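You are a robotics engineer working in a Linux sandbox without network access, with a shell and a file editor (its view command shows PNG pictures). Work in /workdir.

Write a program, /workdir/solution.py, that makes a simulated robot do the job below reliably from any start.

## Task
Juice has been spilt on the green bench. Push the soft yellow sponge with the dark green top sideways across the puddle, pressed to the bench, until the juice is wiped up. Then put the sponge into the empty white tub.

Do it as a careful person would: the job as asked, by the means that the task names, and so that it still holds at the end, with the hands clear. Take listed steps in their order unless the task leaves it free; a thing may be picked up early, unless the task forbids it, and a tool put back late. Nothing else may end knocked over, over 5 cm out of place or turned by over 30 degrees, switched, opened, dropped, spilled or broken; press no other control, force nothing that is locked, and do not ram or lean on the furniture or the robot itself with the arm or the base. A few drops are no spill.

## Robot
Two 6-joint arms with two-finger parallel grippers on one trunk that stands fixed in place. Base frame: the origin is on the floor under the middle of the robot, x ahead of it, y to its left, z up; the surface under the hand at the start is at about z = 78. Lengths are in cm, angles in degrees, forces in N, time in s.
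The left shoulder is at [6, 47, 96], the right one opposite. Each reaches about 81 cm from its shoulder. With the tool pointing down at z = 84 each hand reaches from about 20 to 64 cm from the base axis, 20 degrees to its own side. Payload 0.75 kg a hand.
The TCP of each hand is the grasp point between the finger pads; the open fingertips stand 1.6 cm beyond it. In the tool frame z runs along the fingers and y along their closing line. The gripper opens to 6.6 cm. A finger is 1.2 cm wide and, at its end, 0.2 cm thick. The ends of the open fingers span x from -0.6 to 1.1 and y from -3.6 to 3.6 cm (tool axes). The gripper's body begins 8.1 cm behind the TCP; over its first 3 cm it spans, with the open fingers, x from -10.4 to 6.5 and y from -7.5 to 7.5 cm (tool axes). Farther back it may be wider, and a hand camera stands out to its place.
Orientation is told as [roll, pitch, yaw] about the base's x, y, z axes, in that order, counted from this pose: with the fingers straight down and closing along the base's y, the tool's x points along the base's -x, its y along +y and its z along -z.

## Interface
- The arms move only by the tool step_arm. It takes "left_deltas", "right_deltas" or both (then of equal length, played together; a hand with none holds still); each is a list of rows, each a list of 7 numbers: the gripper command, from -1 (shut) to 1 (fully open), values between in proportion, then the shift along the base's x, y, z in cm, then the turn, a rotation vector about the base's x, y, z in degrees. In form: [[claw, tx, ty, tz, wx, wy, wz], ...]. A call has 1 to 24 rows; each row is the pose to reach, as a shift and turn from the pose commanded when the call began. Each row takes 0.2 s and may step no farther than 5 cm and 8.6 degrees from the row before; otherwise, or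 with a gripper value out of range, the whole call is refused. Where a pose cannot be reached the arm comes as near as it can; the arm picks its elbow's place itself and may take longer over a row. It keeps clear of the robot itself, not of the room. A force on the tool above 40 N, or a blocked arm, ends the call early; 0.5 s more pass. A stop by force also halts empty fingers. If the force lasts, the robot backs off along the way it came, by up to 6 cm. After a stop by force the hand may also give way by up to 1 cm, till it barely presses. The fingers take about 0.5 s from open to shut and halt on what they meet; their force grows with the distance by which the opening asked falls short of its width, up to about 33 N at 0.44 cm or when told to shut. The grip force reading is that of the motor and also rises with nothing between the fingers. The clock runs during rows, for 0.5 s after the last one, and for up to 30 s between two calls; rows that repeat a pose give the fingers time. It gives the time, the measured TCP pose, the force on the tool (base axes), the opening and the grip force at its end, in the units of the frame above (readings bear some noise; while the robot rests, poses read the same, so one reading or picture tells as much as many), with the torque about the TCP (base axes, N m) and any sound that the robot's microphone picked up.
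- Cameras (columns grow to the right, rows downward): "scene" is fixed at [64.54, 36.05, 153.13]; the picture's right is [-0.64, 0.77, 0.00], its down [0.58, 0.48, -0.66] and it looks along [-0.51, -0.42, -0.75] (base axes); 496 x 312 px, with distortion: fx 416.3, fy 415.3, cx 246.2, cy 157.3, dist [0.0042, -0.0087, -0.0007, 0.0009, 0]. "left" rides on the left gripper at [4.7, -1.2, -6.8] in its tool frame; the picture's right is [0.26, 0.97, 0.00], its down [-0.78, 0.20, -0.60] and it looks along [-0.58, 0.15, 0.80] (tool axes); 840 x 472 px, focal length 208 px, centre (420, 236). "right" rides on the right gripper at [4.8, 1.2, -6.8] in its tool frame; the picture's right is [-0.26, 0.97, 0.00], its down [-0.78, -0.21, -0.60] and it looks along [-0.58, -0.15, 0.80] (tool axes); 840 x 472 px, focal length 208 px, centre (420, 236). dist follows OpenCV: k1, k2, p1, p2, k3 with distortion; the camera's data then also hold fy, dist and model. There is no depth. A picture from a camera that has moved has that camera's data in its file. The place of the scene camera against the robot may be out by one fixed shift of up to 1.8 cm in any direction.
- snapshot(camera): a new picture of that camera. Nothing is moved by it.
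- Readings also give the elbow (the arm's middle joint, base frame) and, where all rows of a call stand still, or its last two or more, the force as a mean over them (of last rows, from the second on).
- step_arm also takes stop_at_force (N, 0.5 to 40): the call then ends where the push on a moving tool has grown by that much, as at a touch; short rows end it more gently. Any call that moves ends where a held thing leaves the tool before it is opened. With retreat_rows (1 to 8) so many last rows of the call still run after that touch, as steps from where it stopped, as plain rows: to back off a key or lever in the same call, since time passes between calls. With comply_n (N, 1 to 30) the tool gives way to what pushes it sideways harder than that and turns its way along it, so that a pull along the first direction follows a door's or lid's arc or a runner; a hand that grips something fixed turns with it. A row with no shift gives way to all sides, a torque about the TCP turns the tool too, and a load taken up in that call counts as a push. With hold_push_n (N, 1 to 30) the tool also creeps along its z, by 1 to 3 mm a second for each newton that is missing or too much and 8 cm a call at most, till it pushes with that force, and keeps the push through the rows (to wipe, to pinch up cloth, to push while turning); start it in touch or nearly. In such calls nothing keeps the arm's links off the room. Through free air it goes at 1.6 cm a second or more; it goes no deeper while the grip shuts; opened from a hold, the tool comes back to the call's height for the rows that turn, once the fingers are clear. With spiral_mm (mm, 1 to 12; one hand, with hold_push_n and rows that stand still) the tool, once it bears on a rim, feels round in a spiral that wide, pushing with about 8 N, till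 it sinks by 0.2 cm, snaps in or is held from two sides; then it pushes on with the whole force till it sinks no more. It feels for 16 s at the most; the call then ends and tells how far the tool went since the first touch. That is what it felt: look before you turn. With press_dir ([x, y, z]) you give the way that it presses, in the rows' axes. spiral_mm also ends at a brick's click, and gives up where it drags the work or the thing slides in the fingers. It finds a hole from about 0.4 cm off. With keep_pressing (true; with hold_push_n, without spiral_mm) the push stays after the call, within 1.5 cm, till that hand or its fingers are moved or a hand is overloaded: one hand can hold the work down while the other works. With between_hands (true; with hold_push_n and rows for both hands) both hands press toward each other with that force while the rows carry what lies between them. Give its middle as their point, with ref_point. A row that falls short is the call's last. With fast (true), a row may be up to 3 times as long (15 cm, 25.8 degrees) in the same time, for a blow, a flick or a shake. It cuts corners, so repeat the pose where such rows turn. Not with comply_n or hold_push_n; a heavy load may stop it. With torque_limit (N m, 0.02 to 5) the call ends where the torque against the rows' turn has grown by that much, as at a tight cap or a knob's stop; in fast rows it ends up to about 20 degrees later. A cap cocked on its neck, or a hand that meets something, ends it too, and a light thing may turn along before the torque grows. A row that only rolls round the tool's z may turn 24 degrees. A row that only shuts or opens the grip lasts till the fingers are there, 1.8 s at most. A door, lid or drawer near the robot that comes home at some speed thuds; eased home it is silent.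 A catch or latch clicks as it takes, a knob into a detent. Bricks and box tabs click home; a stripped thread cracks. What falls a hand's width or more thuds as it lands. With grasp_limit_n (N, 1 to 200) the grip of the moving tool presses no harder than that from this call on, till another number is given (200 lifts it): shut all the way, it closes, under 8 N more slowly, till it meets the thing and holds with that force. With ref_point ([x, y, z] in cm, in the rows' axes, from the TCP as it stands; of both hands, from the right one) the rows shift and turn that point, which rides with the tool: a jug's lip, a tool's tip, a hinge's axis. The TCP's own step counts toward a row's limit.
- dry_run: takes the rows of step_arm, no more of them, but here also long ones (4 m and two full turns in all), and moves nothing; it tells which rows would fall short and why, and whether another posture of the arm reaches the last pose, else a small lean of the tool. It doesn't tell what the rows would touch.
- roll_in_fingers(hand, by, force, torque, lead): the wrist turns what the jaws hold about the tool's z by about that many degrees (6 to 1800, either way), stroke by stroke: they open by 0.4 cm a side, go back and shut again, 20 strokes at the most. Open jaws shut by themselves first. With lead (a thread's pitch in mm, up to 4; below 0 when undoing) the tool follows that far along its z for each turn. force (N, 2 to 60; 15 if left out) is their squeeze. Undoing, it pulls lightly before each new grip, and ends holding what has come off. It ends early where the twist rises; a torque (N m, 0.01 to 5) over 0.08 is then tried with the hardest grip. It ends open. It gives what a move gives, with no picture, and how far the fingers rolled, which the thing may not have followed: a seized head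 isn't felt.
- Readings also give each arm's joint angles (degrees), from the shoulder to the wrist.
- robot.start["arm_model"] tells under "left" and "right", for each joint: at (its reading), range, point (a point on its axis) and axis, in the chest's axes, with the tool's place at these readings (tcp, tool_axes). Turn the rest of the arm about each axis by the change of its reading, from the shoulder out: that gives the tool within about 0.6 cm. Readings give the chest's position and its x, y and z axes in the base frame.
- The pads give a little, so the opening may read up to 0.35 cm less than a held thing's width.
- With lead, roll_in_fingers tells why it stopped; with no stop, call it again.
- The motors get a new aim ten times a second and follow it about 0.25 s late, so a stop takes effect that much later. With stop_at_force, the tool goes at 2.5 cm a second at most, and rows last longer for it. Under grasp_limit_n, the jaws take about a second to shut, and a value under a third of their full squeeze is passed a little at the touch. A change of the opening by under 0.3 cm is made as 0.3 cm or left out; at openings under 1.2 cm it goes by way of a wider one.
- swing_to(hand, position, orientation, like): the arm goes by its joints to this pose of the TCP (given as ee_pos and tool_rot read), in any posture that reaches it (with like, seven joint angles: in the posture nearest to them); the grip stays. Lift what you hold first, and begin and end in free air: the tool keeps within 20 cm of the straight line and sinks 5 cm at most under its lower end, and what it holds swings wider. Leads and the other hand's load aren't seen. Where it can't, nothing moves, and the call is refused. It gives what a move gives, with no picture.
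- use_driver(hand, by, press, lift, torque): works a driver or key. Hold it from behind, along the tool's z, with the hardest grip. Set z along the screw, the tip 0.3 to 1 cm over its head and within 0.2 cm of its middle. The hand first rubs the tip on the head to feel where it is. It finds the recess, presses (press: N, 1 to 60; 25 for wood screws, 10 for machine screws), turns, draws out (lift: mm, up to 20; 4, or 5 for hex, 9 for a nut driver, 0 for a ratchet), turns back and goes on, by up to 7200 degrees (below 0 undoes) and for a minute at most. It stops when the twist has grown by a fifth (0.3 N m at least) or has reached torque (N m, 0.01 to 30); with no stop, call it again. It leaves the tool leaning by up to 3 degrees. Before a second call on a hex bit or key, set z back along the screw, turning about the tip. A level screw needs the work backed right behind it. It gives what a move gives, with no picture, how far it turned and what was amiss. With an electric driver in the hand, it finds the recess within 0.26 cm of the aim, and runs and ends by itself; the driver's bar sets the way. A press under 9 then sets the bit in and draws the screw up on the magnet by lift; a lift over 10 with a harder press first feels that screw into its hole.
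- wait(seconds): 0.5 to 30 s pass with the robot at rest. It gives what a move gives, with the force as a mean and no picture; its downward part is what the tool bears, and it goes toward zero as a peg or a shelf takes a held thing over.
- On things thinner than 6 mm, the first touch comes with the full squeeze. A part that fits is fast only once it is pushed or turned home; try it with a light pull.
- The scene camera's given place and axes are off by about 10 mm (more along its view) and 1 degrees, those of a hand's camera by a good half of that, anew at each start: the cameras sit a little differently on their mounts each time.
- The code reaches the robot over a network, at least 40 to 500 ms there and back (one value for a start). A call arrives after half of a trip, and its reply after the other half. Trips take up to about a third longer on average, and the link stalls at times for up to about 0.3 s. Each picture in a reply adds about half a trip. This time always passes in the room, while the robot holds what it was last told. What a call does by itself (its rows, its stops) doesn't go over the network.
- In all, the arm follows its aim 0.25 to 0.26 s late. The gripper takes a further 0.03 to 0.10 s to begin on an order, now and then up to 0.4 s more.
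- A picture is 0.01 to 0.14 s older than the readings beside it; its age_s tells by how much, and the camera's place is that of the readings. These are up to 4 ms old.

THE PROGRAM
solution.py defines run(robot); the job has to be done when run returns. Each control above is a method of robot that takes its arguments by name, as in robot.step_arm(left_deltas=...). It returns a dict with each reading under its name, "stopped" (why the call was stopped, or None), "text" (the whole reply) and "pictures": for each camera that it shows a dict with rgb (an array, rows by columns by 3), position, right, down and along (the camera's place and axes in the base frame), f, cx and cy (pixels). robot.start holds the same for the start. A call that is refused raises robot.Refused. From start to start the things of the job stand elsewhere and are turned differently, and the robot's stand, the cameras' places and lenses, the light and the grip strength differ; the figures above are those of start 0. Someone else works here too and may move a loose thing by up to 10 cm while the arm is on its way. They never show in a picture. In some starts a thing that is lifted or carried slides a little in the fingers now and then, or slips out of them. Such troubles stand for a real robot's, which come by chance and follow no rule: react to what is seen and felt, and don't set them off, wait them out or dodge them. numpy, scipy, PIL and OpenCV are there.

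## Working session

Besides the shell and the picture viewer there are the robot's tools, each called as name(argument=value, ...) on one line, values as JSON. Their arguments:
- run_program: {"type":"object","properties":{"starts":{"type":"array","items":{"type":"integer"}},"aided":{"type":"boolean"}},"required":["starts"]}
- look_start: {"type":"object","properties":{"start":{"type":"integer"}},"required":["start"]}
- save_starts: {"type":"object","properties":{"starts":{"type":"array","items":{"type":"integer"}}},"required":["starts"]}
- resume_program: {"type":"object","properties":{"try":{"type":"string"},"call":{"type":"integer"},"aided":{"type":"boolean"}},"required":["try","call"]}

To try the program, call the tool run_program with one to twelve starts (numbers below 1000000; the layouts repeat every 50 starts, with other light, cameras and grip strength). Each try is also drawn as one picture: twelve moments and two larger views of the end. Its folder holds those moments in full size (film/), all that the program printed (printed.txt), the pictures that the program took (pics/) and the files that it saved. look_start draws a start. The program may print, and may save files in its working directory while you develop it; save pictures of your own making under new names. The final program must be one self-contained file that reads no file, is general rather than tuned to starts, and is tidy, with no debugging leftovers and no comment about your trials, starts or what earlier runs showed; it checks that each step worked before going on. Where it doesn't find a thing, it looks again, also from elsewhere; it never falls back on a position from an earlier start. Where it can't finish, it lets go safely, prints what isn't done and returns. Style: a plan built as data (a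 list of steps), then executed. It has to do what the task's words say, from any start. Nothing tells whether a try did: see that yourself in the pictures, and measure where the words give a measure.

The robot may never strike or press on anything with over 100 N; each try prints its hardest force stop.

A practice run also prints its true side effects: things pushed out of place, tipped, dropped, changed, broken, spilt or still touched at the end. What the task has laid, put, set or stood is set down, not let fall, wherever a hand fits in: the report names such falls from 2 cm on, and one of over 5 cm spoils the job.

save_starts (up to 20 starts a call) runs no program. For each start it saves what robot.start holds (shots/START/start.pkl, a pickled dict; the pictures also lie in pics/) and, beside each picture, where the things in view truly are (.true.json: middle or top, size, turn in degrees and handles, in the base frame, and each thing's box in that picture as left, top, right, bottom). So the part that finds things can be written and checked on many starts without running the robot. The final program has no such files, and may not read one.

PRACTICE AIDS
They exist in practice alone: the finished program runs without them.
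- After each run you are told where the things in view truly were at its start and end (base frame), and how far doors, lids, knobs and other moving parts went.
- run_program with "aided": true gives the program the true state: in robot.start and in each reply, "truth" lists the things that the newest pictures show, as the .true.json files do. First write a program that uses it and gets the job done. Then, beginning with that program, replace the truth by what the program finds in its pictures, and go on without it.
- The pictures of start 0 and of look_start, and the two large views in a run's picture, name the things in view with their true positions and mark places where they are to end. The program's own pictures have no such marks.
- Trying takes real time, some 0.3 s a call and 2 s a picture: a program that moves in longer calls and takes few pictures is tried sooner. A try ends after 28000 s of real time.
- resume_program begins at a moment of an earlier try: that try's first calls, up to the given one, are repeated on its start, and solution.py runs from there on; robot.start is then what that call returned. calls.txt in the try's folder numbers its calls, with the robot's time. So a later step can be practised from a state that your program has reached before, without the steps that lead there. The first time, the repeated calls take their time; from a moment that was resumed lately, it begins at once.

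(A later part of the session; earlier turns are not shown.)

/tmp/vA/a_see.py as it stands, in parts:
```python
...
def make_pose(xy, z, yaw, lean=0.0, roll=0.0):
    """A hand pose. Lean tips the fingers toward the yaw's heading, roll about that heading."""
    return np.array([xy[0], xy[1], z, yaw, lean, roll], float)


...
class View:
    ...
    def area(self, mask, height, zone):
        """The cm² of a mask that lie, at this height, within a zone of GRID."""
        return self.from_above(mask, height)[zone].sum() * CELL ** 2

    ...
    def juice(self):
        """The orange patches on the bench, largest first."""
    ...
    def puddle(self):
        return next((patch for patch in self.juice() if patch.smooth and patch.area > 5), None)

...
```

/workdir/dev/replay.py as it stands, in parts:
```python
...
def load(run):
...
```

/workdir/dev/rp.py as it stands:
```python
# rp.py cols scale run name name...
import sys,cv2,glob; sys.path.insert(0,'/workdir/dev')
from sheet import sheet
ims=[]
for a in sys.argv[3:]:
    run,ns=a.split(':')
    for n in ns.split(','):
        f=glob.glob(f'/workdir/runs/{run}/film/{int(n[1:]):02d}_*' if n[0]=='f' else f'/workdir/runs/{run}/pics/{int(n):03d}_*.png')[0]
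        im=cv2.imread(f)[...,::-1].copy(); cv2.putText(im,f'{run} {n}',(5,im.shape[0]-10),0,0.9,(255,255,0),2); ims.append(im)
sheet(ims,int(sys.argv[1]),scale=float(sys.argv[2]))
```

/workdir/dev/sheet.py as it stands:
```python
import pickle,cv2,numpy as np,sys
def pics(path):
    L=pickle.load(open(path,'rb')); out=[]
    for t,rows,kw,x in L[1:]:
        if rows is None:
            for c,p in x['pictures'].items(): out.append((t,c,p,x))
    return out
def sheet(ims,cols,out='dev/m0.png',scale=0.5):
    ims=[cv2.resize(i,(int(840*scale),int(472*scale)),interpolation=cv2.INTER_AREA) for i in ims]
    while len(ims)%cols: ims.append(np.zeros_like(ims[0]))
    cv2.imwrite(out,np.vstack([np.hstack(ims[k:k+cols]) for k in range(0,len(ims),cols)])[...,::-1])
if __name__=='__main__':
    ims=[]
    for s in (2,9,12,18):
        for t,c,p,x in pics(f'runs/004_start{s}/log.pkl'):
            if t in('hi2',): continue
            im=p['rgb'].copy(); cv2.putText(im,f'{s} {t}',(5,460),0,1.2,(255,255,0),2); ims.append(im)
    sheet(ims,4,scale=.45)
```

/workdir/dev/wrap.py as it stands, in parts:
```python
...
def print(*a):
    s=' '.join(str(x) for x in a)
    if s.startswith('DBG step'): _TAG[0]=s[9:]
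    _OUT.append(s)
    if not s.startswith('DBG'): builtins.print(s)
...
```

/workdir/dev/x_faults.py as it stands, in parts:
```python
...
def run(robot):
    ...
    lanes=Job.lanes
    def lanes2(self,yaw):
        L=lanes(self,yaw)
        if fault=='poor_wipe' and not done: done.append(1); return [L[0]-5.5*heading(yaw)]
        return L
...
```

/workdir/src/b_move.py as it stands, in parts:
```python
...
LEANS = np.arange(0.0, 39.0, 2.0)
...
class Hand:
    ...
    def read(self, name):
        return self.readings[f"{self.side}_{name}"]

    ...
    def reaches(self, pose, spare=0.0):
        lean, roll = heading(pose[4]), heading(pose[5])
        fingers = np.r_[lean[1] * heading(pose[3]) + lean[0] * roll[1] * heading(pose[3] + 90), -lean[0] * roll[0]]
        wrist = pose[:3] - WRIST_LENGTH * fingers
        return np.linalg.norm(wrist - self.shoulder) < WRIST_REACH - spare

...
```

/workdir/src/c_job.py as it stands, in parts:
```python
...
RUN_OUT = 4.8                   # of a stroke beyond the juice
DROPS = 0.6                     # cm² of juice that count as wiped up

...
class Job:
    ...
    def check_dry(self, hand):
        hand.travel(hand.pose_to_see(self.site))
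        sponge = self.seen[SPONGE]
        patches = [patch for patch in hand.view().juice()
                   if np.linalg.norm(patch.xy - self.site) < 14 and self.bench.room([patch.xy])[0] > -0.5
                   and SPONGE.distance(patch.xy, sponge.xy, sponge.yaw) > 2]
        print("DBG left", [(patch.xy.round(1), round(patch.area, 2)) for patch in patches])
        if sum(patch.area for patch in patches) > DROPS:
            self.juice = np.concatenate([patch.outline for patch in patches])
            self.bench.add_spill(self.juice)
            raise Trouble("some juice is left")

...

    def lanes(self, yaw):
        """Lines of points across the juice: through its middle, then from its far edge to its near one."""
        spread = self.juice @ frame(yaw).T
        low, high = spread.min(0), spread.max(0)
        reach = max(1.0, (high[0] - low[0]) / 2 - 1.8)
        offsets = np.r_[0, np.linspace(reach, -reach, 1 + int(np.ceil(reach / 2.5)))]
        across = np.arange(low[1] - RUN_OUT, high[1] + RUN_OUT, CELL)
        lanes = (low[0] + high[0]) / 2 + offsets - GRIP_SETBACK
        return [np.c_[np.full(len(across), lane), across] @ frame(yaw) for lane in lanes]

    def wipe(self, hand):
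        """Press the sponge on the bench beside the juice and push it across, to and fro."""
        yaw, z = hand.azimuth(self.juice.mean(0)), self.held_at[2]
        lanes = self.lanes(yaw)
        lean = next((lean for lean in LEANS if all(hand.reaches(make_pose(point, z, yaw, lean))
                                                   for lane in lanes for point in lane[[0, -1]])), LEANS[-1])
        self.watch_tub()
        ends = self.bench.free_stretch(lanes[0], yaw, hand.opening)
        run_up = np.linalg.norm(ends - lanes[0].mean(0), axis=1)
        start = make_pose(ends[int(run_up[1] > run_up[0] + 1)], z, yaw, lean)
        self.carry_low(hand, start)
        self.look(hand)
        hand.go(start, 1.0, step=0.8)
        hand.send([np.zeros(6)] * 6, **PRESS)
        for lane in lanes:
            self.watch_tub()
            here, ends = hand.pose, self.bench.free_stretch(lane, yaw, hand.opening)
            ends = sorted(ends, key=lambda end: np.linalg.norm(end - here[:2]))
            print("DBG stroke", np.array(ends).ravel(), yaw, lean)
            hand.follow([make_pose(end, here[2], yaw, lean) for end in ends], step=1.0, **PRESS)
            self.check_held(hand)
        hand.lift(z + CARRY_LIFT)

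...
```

View /workdir/dev/m0.png

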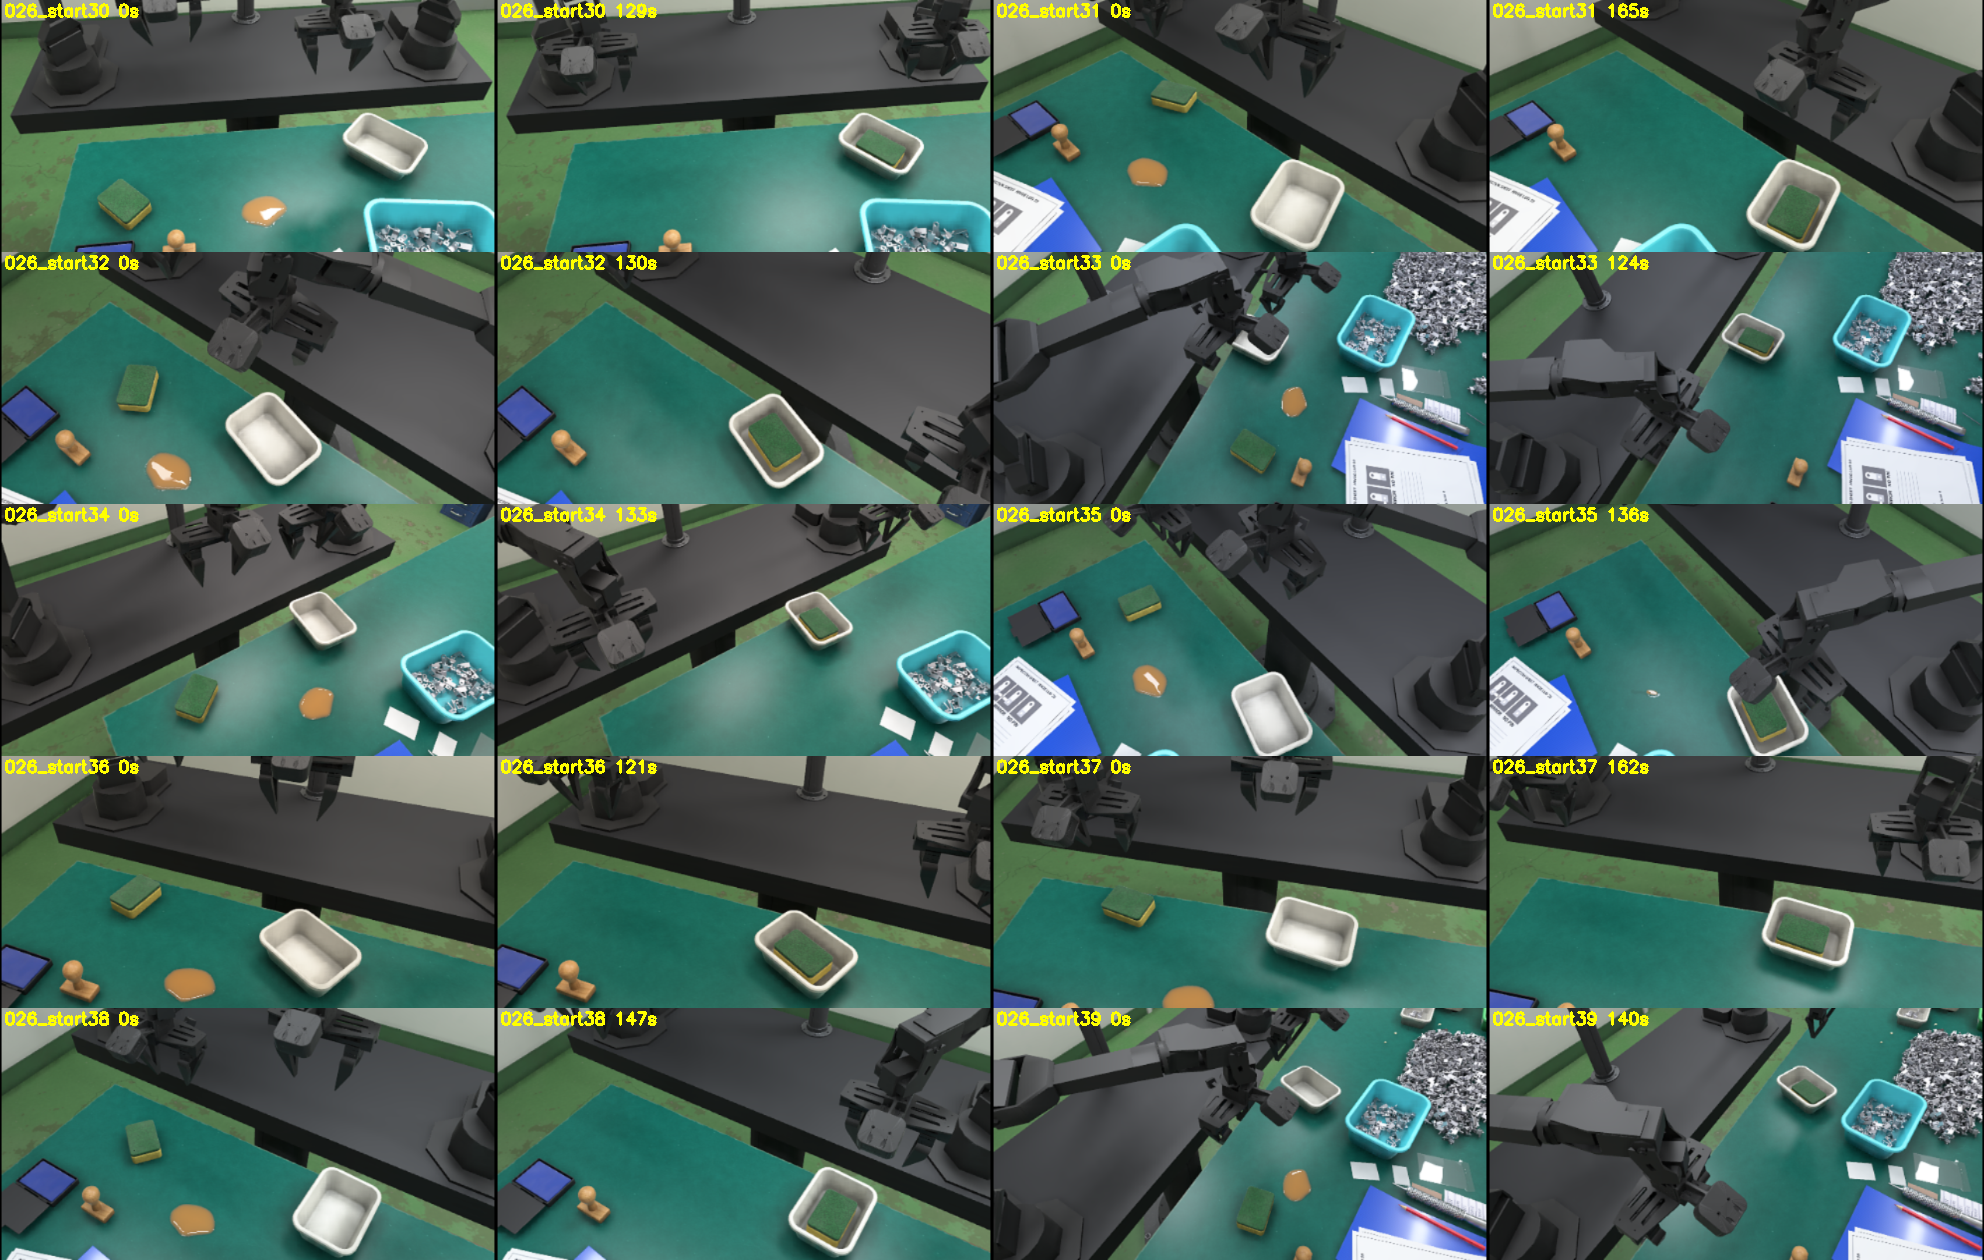

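View /workdir/runs/026_start31/film.png

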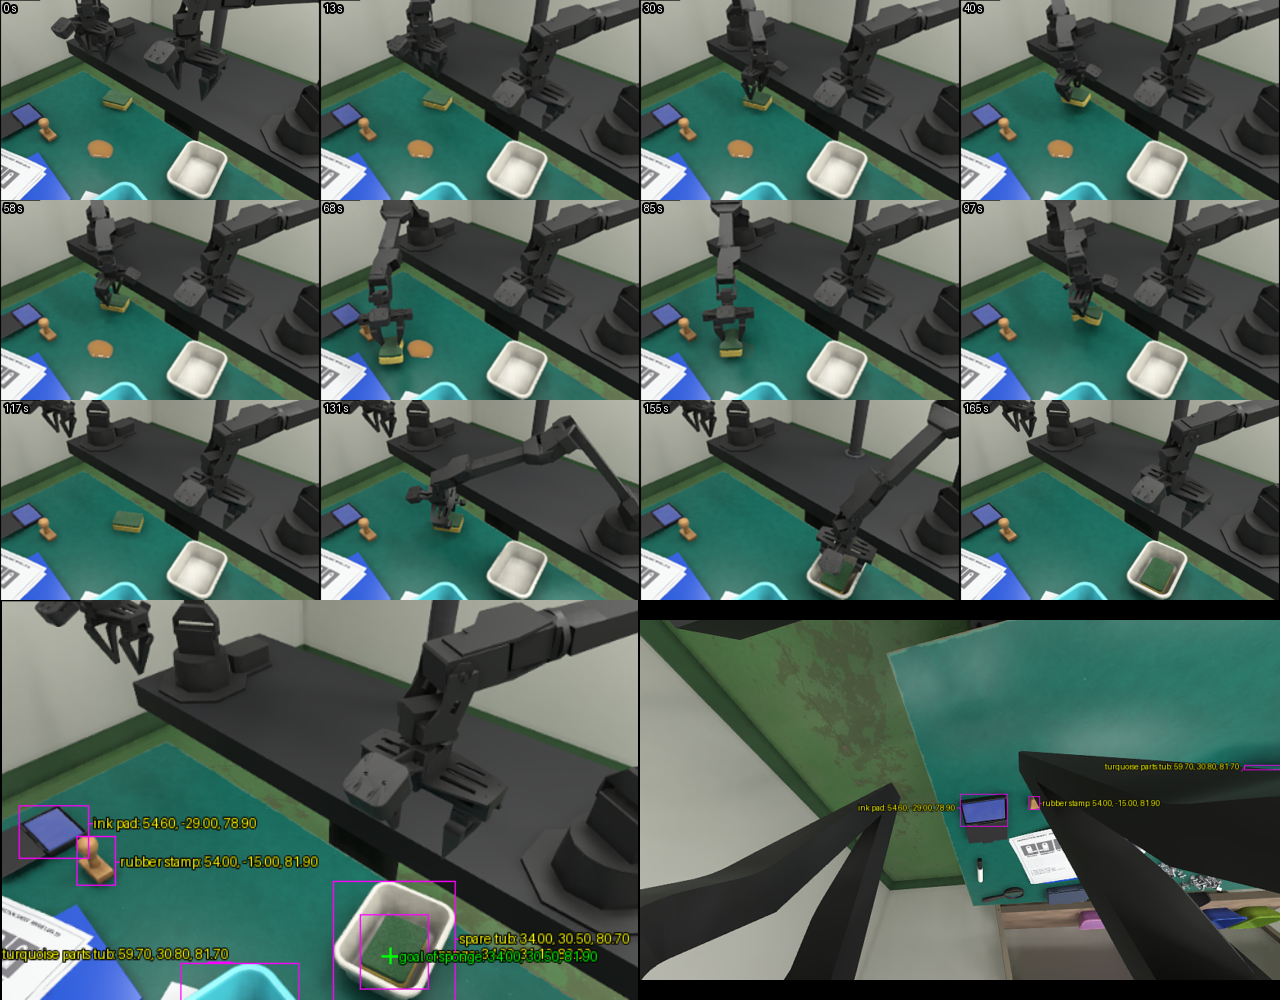

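```bash
cd /workdir && ls runs/026_start35/pics/*.png | xargs -n1 basename | tr '\n' ' '; ls runs/026_start35/film; cat runs/026_start35/calls.txt | sed -n 30,66p | tr '\n' ';'
```

```text
000_left.png 000_right.png 000_scene.png 001_right.png 003_right.png 005_left.png 008_left.png 011_right.png 014_right.png 015_right.png 017_right.png 019_right.png 022_right.png 024_right.png 032_right.png 038_left.png 041_right.png 044_left.png 047_left.png 050_left.png 057_left.png 068_right.png 072_right.png 073_left.png 077_left.png 078_left.png 080_left.png 083_left.png 092_left.png 103_left.png 113_left.png 117_left.png 118_left.png 00_0s.png
01_14s.png
02_27s.png
03_41s.png
04_54s.png
05_71s.png
06_76s.png
07_89s.png
08_101s.png
09_114s.png
10_126s.png
11_136s.png
30 34.2 s step_arm;31 35.9 s step_arm;32 36.9 s step_arm;33 37.0 s snapshot;34 40.6 s step_arm;35 40.7 s snapshot;36 42.3 s step_arm;37 44.2 s step_arm;38 44.3 s snapshot;39 49.0 s step_arm;40 49.1 s snapshot;41 54.0 s step_arm;42 54.2 s snapshot;43 58.9 s step_arm;44 63.6 s step_arm;45 65.2 s step_arm;46 66.3 s step_arm;47 67.3 s step_arm;48 67.5 s snapshot;49 71.0 s step_arm;50 71.9 s step_arm;51 73.4 s step_arm;52 75.1 s step_arm;53 76.2 s step_arm;54 77.4 s step_arm;55 78.7 s step_arm;56 80.1 s step_arm;57 80.3 s snapshot;58 82.5 s step_arm;59 85.0 s step_arm;60 85.2 s snapshot;61 85.4 s snapshot;62 88.6 s step_arm;63 90.2 s step_arm;64 90.4 s snapshot;65 90.8 s snapshot;66 93.3 s step_arm;
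```

View /workdir/runs/026_start35/film.png

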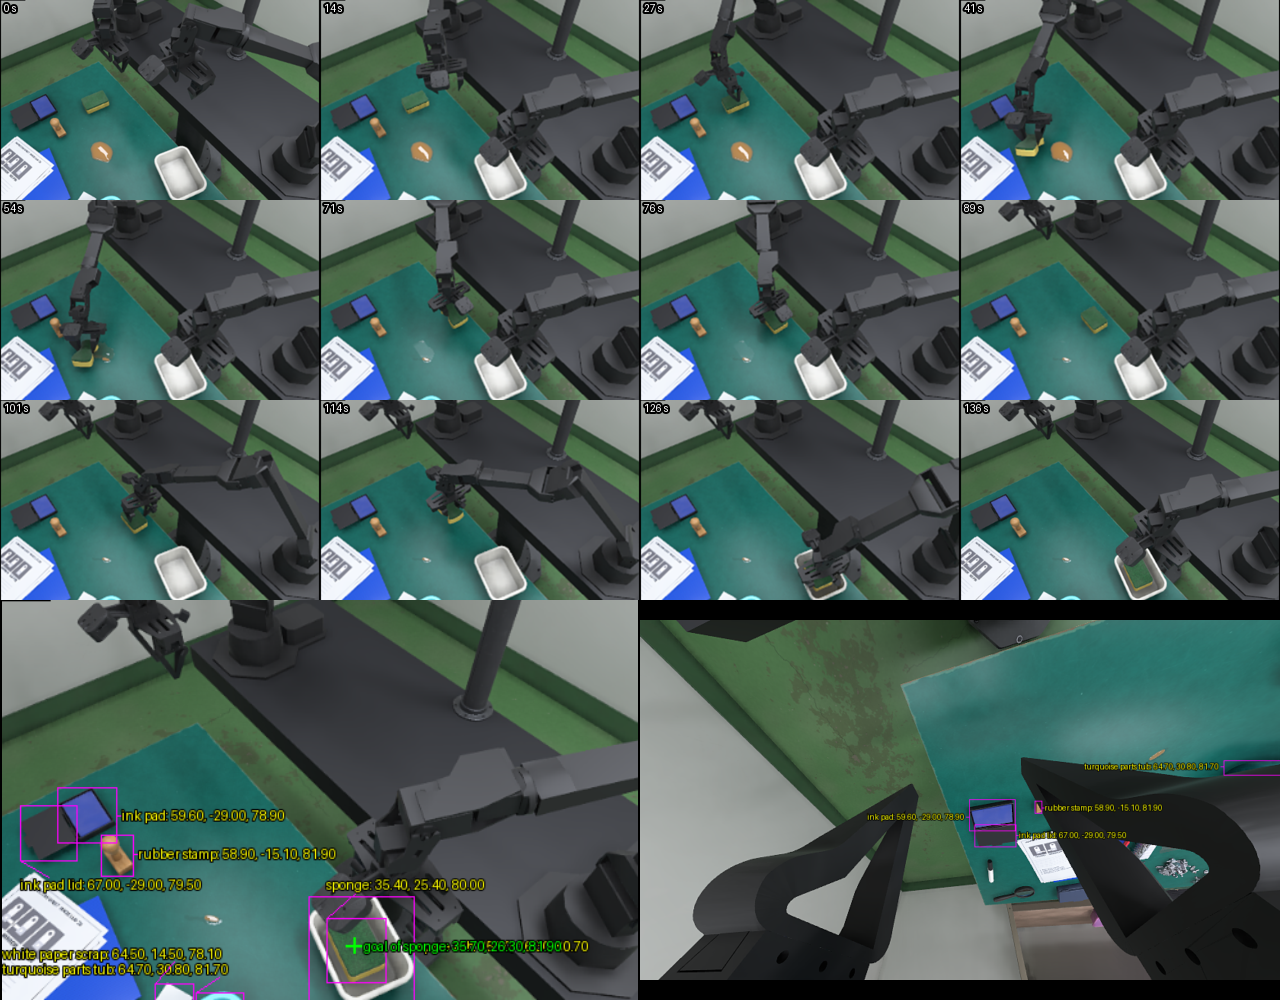

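```bash
cd /workdir && python3 dev/rp.py 2 1.0 026_start35:17,72,41,47,50,57 && python3 - <<'EOF'
import cv2,numpy as np
im=cv2.imread('/workdir/runs/026_start35/pics/072_right.png')
c=im[60:220,330:540]; cv2.imwrite('/workdir/dev/m1.png',cv2.resize(c,None,fx=5,fy=5,interpolation=cv2.INTER_NEAREST))
EOF
```

```text
(no output)
```

View /workdir/dev/m0.png

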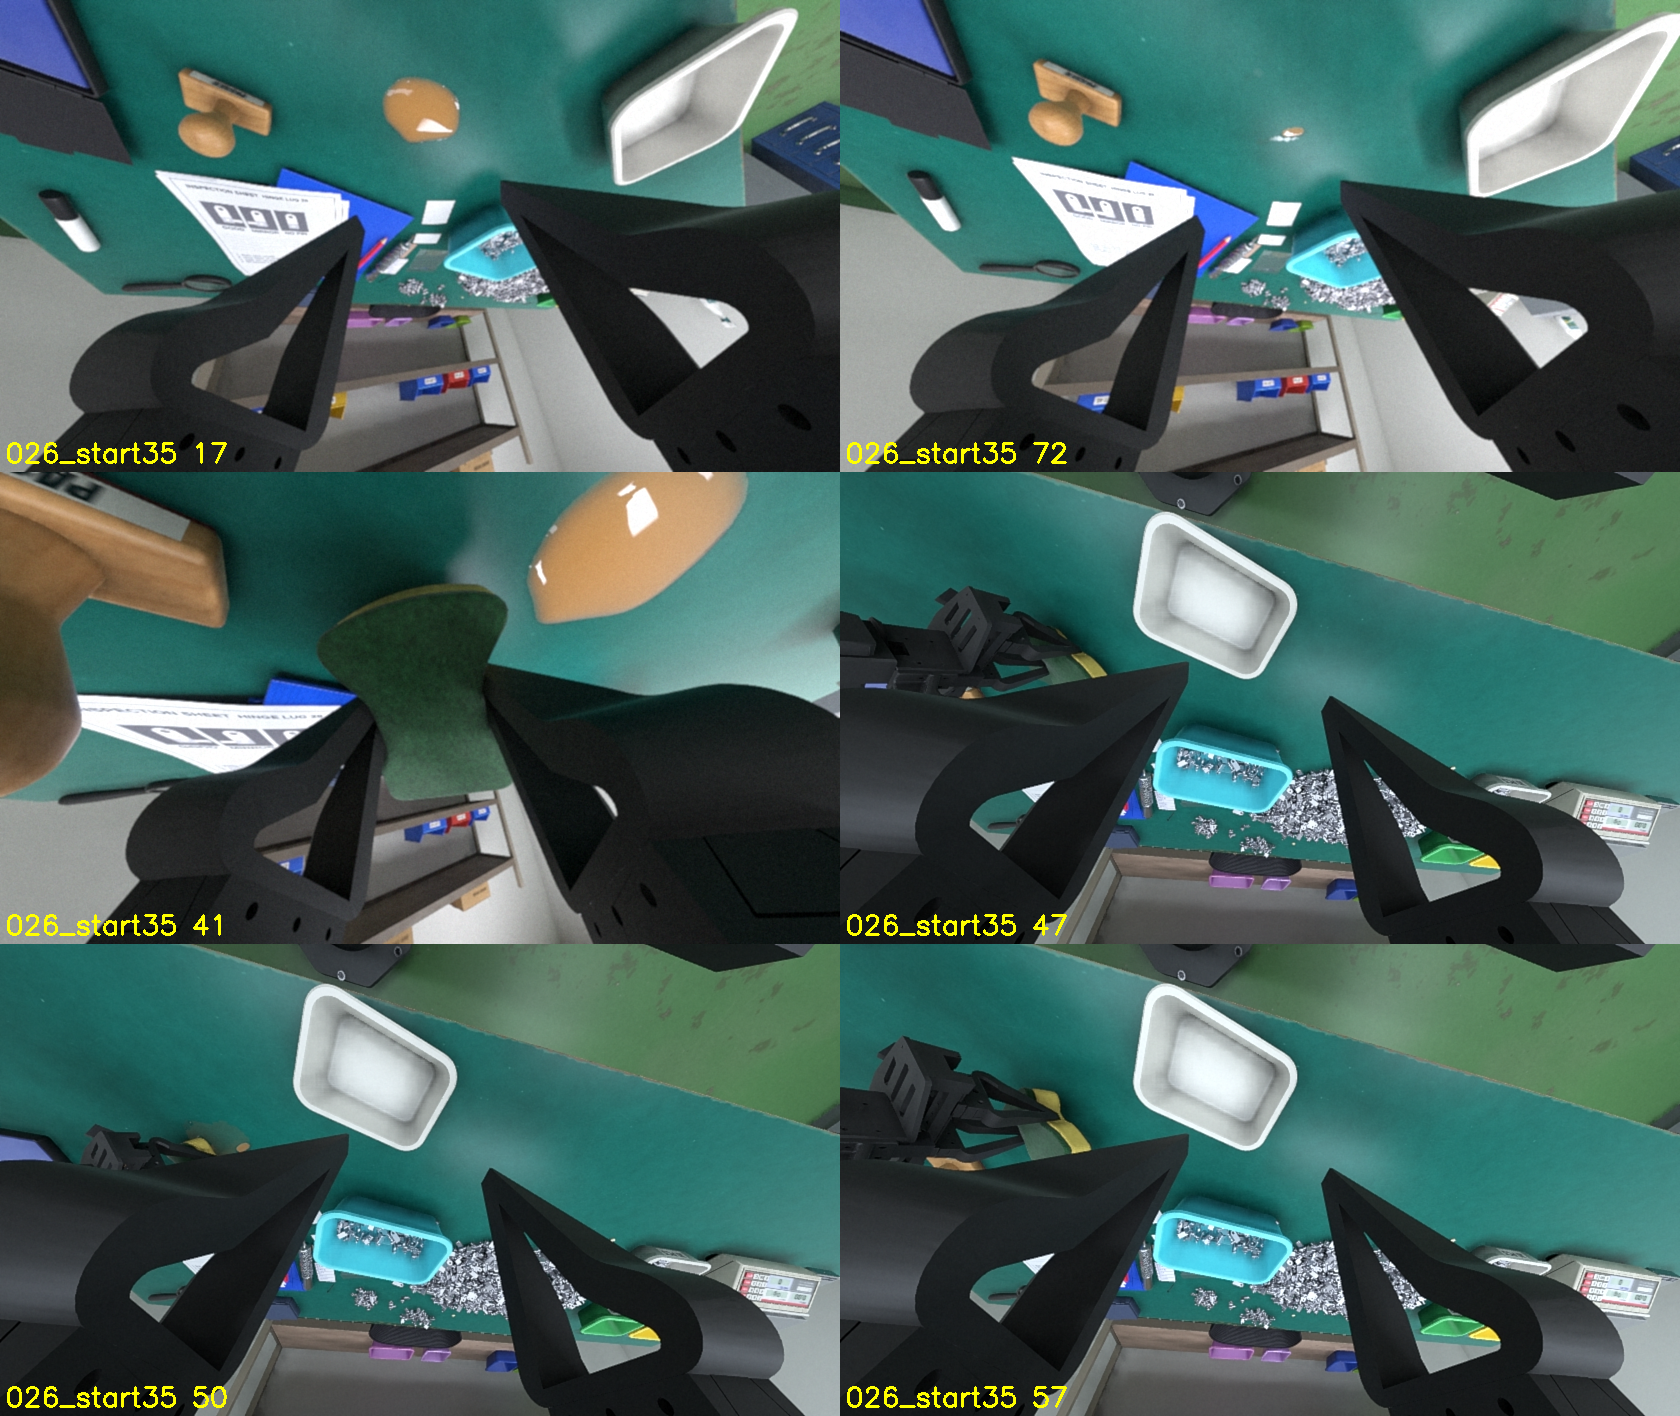

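View /workdir/dev/m1.png

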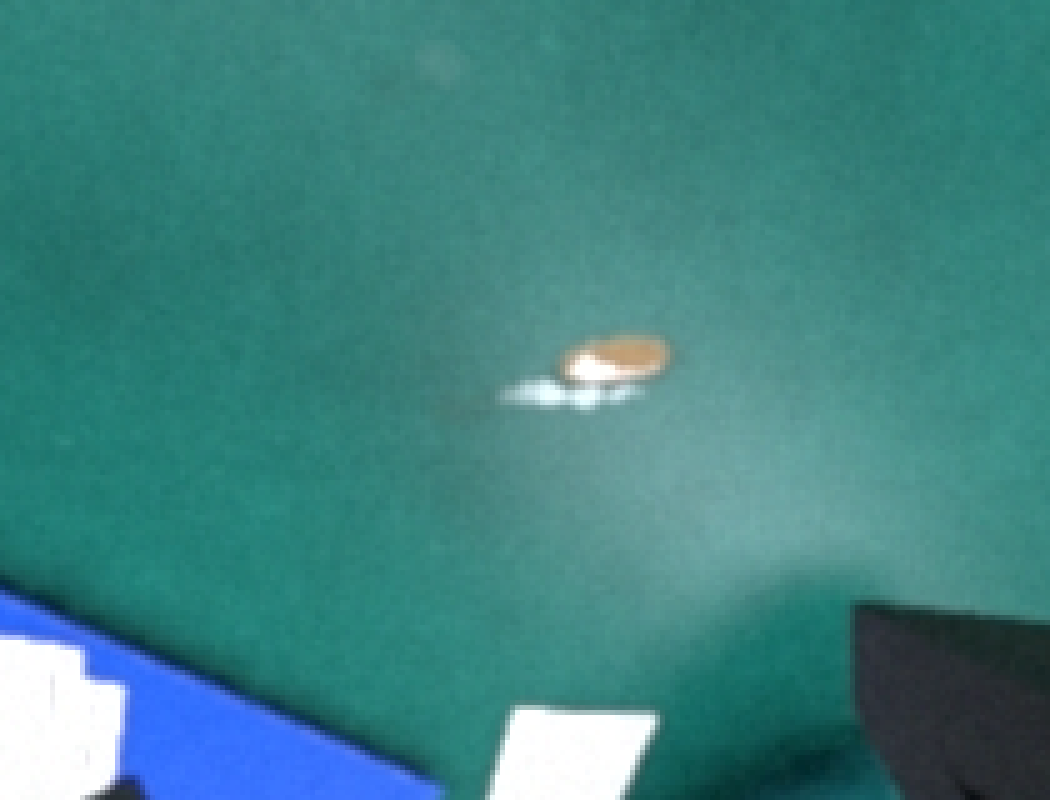

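```bash
cd /workdir && cat runs/026_start35/pics/072_right.json | head -40 | tr -d ' \n'; echo; cat > dev/drypics.py <<'EOF'
"""collects the pictures of the puddle and of the dryness check from all runs -> dev/dry.pkl"""
import glob,pickle,json,re,os,cv2,numpy as np
out=[]
for r in sorted(glob.glob('/workdir/runs/0*')):
    name=r.split('/')[-1]
    if name<'013' or name[:3] in('023','024'): continue
    if os.path.exists(r+'/log.pkl'):
        L=pickle.load(open(r+'/log.pkl','rb')); first=None; lean=None
        tr=open(r+'/trace.txt').read()
        for tag,k,n,x in L[1:]:
            if k is None and 'right' in x['pictures']:
                p=x['pictures']['right']; p=dict(p,rgb=cv2.imdecode(p['rgb'],1))
                if tag.startswith('find the juice'): first=p
                if tag.startswith('check that the bench'):
                    seg=tr[:tr.index('#%d snap'%n)]
                    lean=float(re.findall(r'DBG stroke .* (\S+)\n',seg)[-1]); held=float(re.findall(r'DBG held_at \[(.*?)\]',seg)[-1].split()[4])
                    out.append((name,n,first,p,lean-held))
    else:
        P=[]
        for f in sorted(glob.glob(r+'/pics/*_right.png'))[1:]:
            j=json.load(open(f[:-3]+'json')); j['rgb']=cv2.imread(f)[...,::-1].copy(); P.append((int(os.path.basename(f)[:3]),j))
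        high=[(n,j) for n,j in P if j['position'][2]>99]
        pairs=[(np.linalg.norm(np.subtract(a['position'],b['position']))+30*np.linalg.norm(np.subtract(a['along'],b['along'])),a,m,b) for n,a in high[3:6] for m,b in high if m>n+35]
        _,a,m,b=min(pairs,key=lambda t:t[0]); out.append((name,m,a,b,np.nan))
pickle.dump(out,open('/workdir/dev/dry.pkl','wb')); print(len(out))
ims=[]
for name,n,a,b,d in out:
    c=cv2.resize(b['rgb'][50:170,340:520],(225,150)).copy(); cv2.putText(c,'%s %.0f'%(name.replace('_start',':'),d),(3,14),0,0.5,(255,255,0),1); ims.append(c)
while len(ims)%9: ims.append(np.zeros_like(ims[0]))
cv2.imwrite('/workdir/dev/m0.png',np.vstack([np.hstack(ims[k:k+9]) for k in range(0,len(ims),9)])[...,::-1])
EOF
python3 dev/drypics.py
```

```text
{"position":[41.93,-6.25,102.45],"right":[-0.5353,0.8423,0.0636],"down":[0.4843,0.2443,0.8401],"along":[0.692,0.4806,-0.5386],"f":208.3,"cx":420.0,"cy":236.0,"age_s":0.036}
71
```

View /workdir/dev/m0.png

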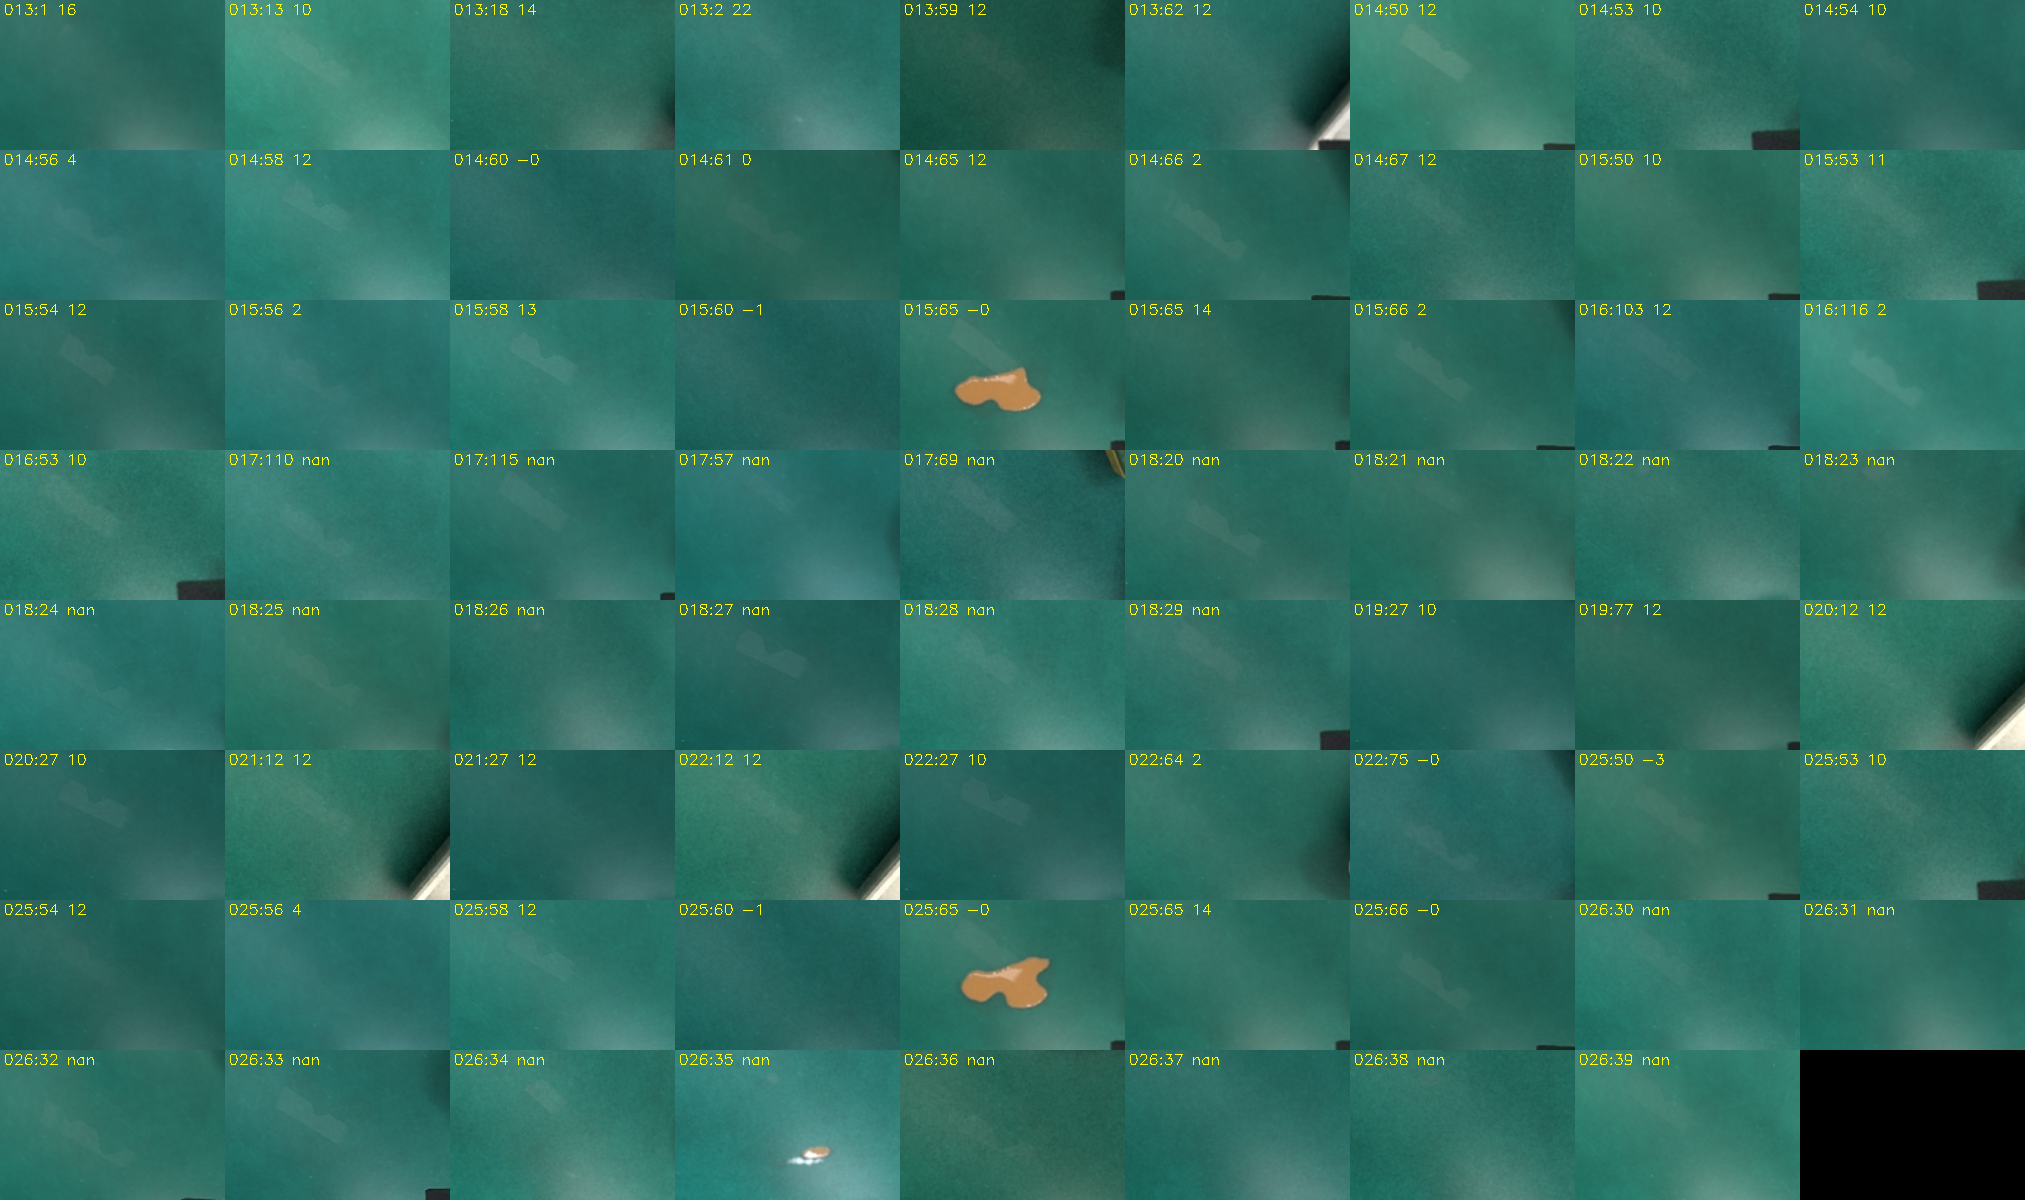

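```bash
cd /workdir && cat > dev/dryeval.py <<'EOF'
import pickle,numpy as np,cv2
np.set_printoptions(suppress=True,linewidth=200,precision=2)
G={}; exec(''.join(open(f'/workdir/src/{n}.py').read()+'\n' for n in('a_see','b_move','c_job')),G)
for name,n,a,b,d in pickle.load(open('/workdir/dev/dry.pkl','rb')):
    pu=G['View'](a).puddle(); v=G['View'](b)
    if pu is None: print(name,'no puddle in first'); continue
    near=[(round(float(np.linalg.norm(p.xy-pu.xy)),1),round(p.area,2)) for p in v.juice() if np.linalg.norm(p.xy-pu.xy)<14]
    zone=np.linalg.norm(G['GRID']-pu.xy,axis=-1)<6
    o=v.area(v.orange,0,zone); r=v.area(~v.bench,0,zone)
    if near or o or r>0.05: print(name,'puddle',pu.xy,round(pu.area),'patches',near,'orange %.2f notbench %.2f'%(o,r))
    if name=='026_start35':
        hsv=cv2.cvtColor(G['balanced'](b['rgb']),cv2.COLOR_RGB2HSV)[126:142,440:468:2]; print(hsv[...,0].round().astype(int)); print((hsv[...,1]*100).round().astype(int))
EOF
python3 dev/dryeval.py
```

```text
015_start65 puddle [44.99 -3.25] 43 patches [(1.4, 15.35)] orange 16.41 notbench 20.37
025_start65 puddle [45.02 -3.22] 43 patches [(1.2, 17.32)] orange 18.22 notbench 23.69
026_start35 puddle [51.02  2.86] 42 patches [(3.7, 0.43)] orange 0.50 notbench 3.26
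[[175 175 174 173 172 170 163 159 159 162 166 170 173 175]
 [175 174 173 169 163 154 135 111 106 118 139 160 170 175]
 [175 172 168 157 129  88  66  55  54  55  67 128 166 174]
 [174 169 152 113  65  46  42  40  40  39  43  75 161 173]
 [174 162 107  65  43  37  37  36  36  36  38  54 156 172]
 [173 148  64  52  41  35  35  35  35  36  36  51 156 173]
 [171 125  48  60  52  37  35  33  34  35  37  64 162 174]
 [170 109  49  87  92  57  40  32  34  37  43 112 169 175]
 [170 118  59  97 122  90  51  32  40  48  84 158 172 175]
 [173 145  81  97 132 101  66  44  87 123 156 170 174 175]
 [177 164 132 138 156 151 136 156 162 166 170 174 175 175]
 [177 175 166 167 172 173 172 181 176 175 174 175 176 174]
 [174 180 177 174 175 180 180 184 179 177 175 175 177 174]
 [175 181 181 175 177 181 181 183 178 176 175 174 176 175]
 [179 181 181 178 180 179 180 181 178 176 175 175 175 175]
 [178 179 179 177 180 177 178 178 176 176 175 174 175 175]]
[[40 40 40 38 34 32 28 24 23 25 28 34 39 41]
 [40 38 36 31 24 20 16 13 13 12 15 24 36 40]
 [39 36 29 21 12 13 17 20 21 19 15 13 30 38]
 [38 31 19 10 13 22 28 31 31 31 26 14 25 36]
 [36 24 11 10 16 27 33 36 36 36 32 18 21 36]
 [33 16 11  9 13 23 30 36 36 36 32 18 21 36]
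 [31 11 11  4  5 13 21 29 32 31 26 13 24 36]
 [29 10  9  3  2  4 10 20 23 22 17  9 28 36]
 [27  9  7  2  2  3  5 12 13 12  8 17 32 36]
 [22 11  7  3  2  2  4  5  6  7 14 26 34 37]
 [16 13  7  4  3  4  4  4 11 17 24 32 35 37]
 [11 12 11  7  6  9 10 10 16 23 30 34 36 37]
 [ 9 11 11  9  8 12 13 14 20 26 32 35 36 37]
 [10 12 13  9  9 15 16 18 24 29 33 35 36 36]
 [14 17 16 13 13 20 21 24 29 32 34 35 35 36]
 [22 25 23 18 19 27 28 30 33 34 35 35 35 36]]
```

```bash
cd /workdir && python3 - <<'EOF'
p='/workdir/src/c_job.py'; s=open(p).read()
def rep(a,b):
    global s
    assert s.count(a)==1,a; s=s.replace(a,b)
rep("DROPS = 0.6                     # cm² of juice that count as wiped up",
    "DROPS = 0.1                     # cm² of orange that count as wiped up; a drop's rim and glint do not show orange")
rep("np.linalg.norm(patch.xy - self.site) < 14","np.linalg.norm(patch.xy - self.site) < 12")
rep('''    def lanes(self, yaw):
''','''    def lanes(self, yaw, lean):
''')
rep('''        offsets = np.r_[0, np.linspace(reach, -reach, 1 + int(np.ceil(reach / 2.5)))]
''','''        beyond = 0.1 * max(0.0, lean - self.held_at[4])     # a sponge that is tipped up bears on its near part
        offsets = np.r_[beyond / 2, np.linspace(reach + beyond, -reach, 1 + int(np.ceil(reach / 2.5)))]
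''')
rep('''        lanes = self.lanes(yaw)
        lean = next((lean for lean in LEANS if all(hand.reaches(make_pose(point, z, yaw, lean))
                                                   for lane in lanes for point in lane[[0, -1]])), LEANS[-1])
''','''        for lean in LEANS[LEANS > self.held_at[4] - 3]:
            lanes = self.lanes(yaw, lean)
            if all(hand.reaches(make_pose(point, z, yaw, lean)) for lane in lanes for point in lane[[0, -1]]):
                break
''')
open(p,'w').write(s)
p='/workdir/dev/x_faults.py'; s=open(p).read()
s=s.replace("def lanes2(self,yaw):","def lanes2(self,yaw,lean):").replace("L=lanes(self,yaw)","L=lanes(self,yaw,lean)").replace("if fault=='poor_wipe' and not done: done.append(1); return","if fault=='poor_wipe' and not any('some juice' in l for l in _OUT): return")
open(p,'w').write(s)
EOF
python3 dev/build.py debug && timeout 500 python3 dev/fake.py 13 | tail -2; grep -H "DBG stroke" runs/0[12]*/trace.txt | awk '{print $NF, $1}' | sort -n | uniq | tail -8
```

```text
1118 lines
13 97.0 [ 34.87  19.28 -69.  ] [ 34.3  19.5 -69. ]

12.0 runs/025_start54/trace.txt:DBG
12.0 runs/025_start58/trace.txt:DBG
14.0 runs/013_start18/trace.txt:DBG
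14.0 runs/015_start65/trace.txt:DBG
14.0 runs/025_start65/trace.txt:DBG
16.0 runs/013_start1/trace.txt:DBG
20.0 runs/011_start7/trace.txt:DBG
22.0 runs/013_start2/trace.txt:DBG
```

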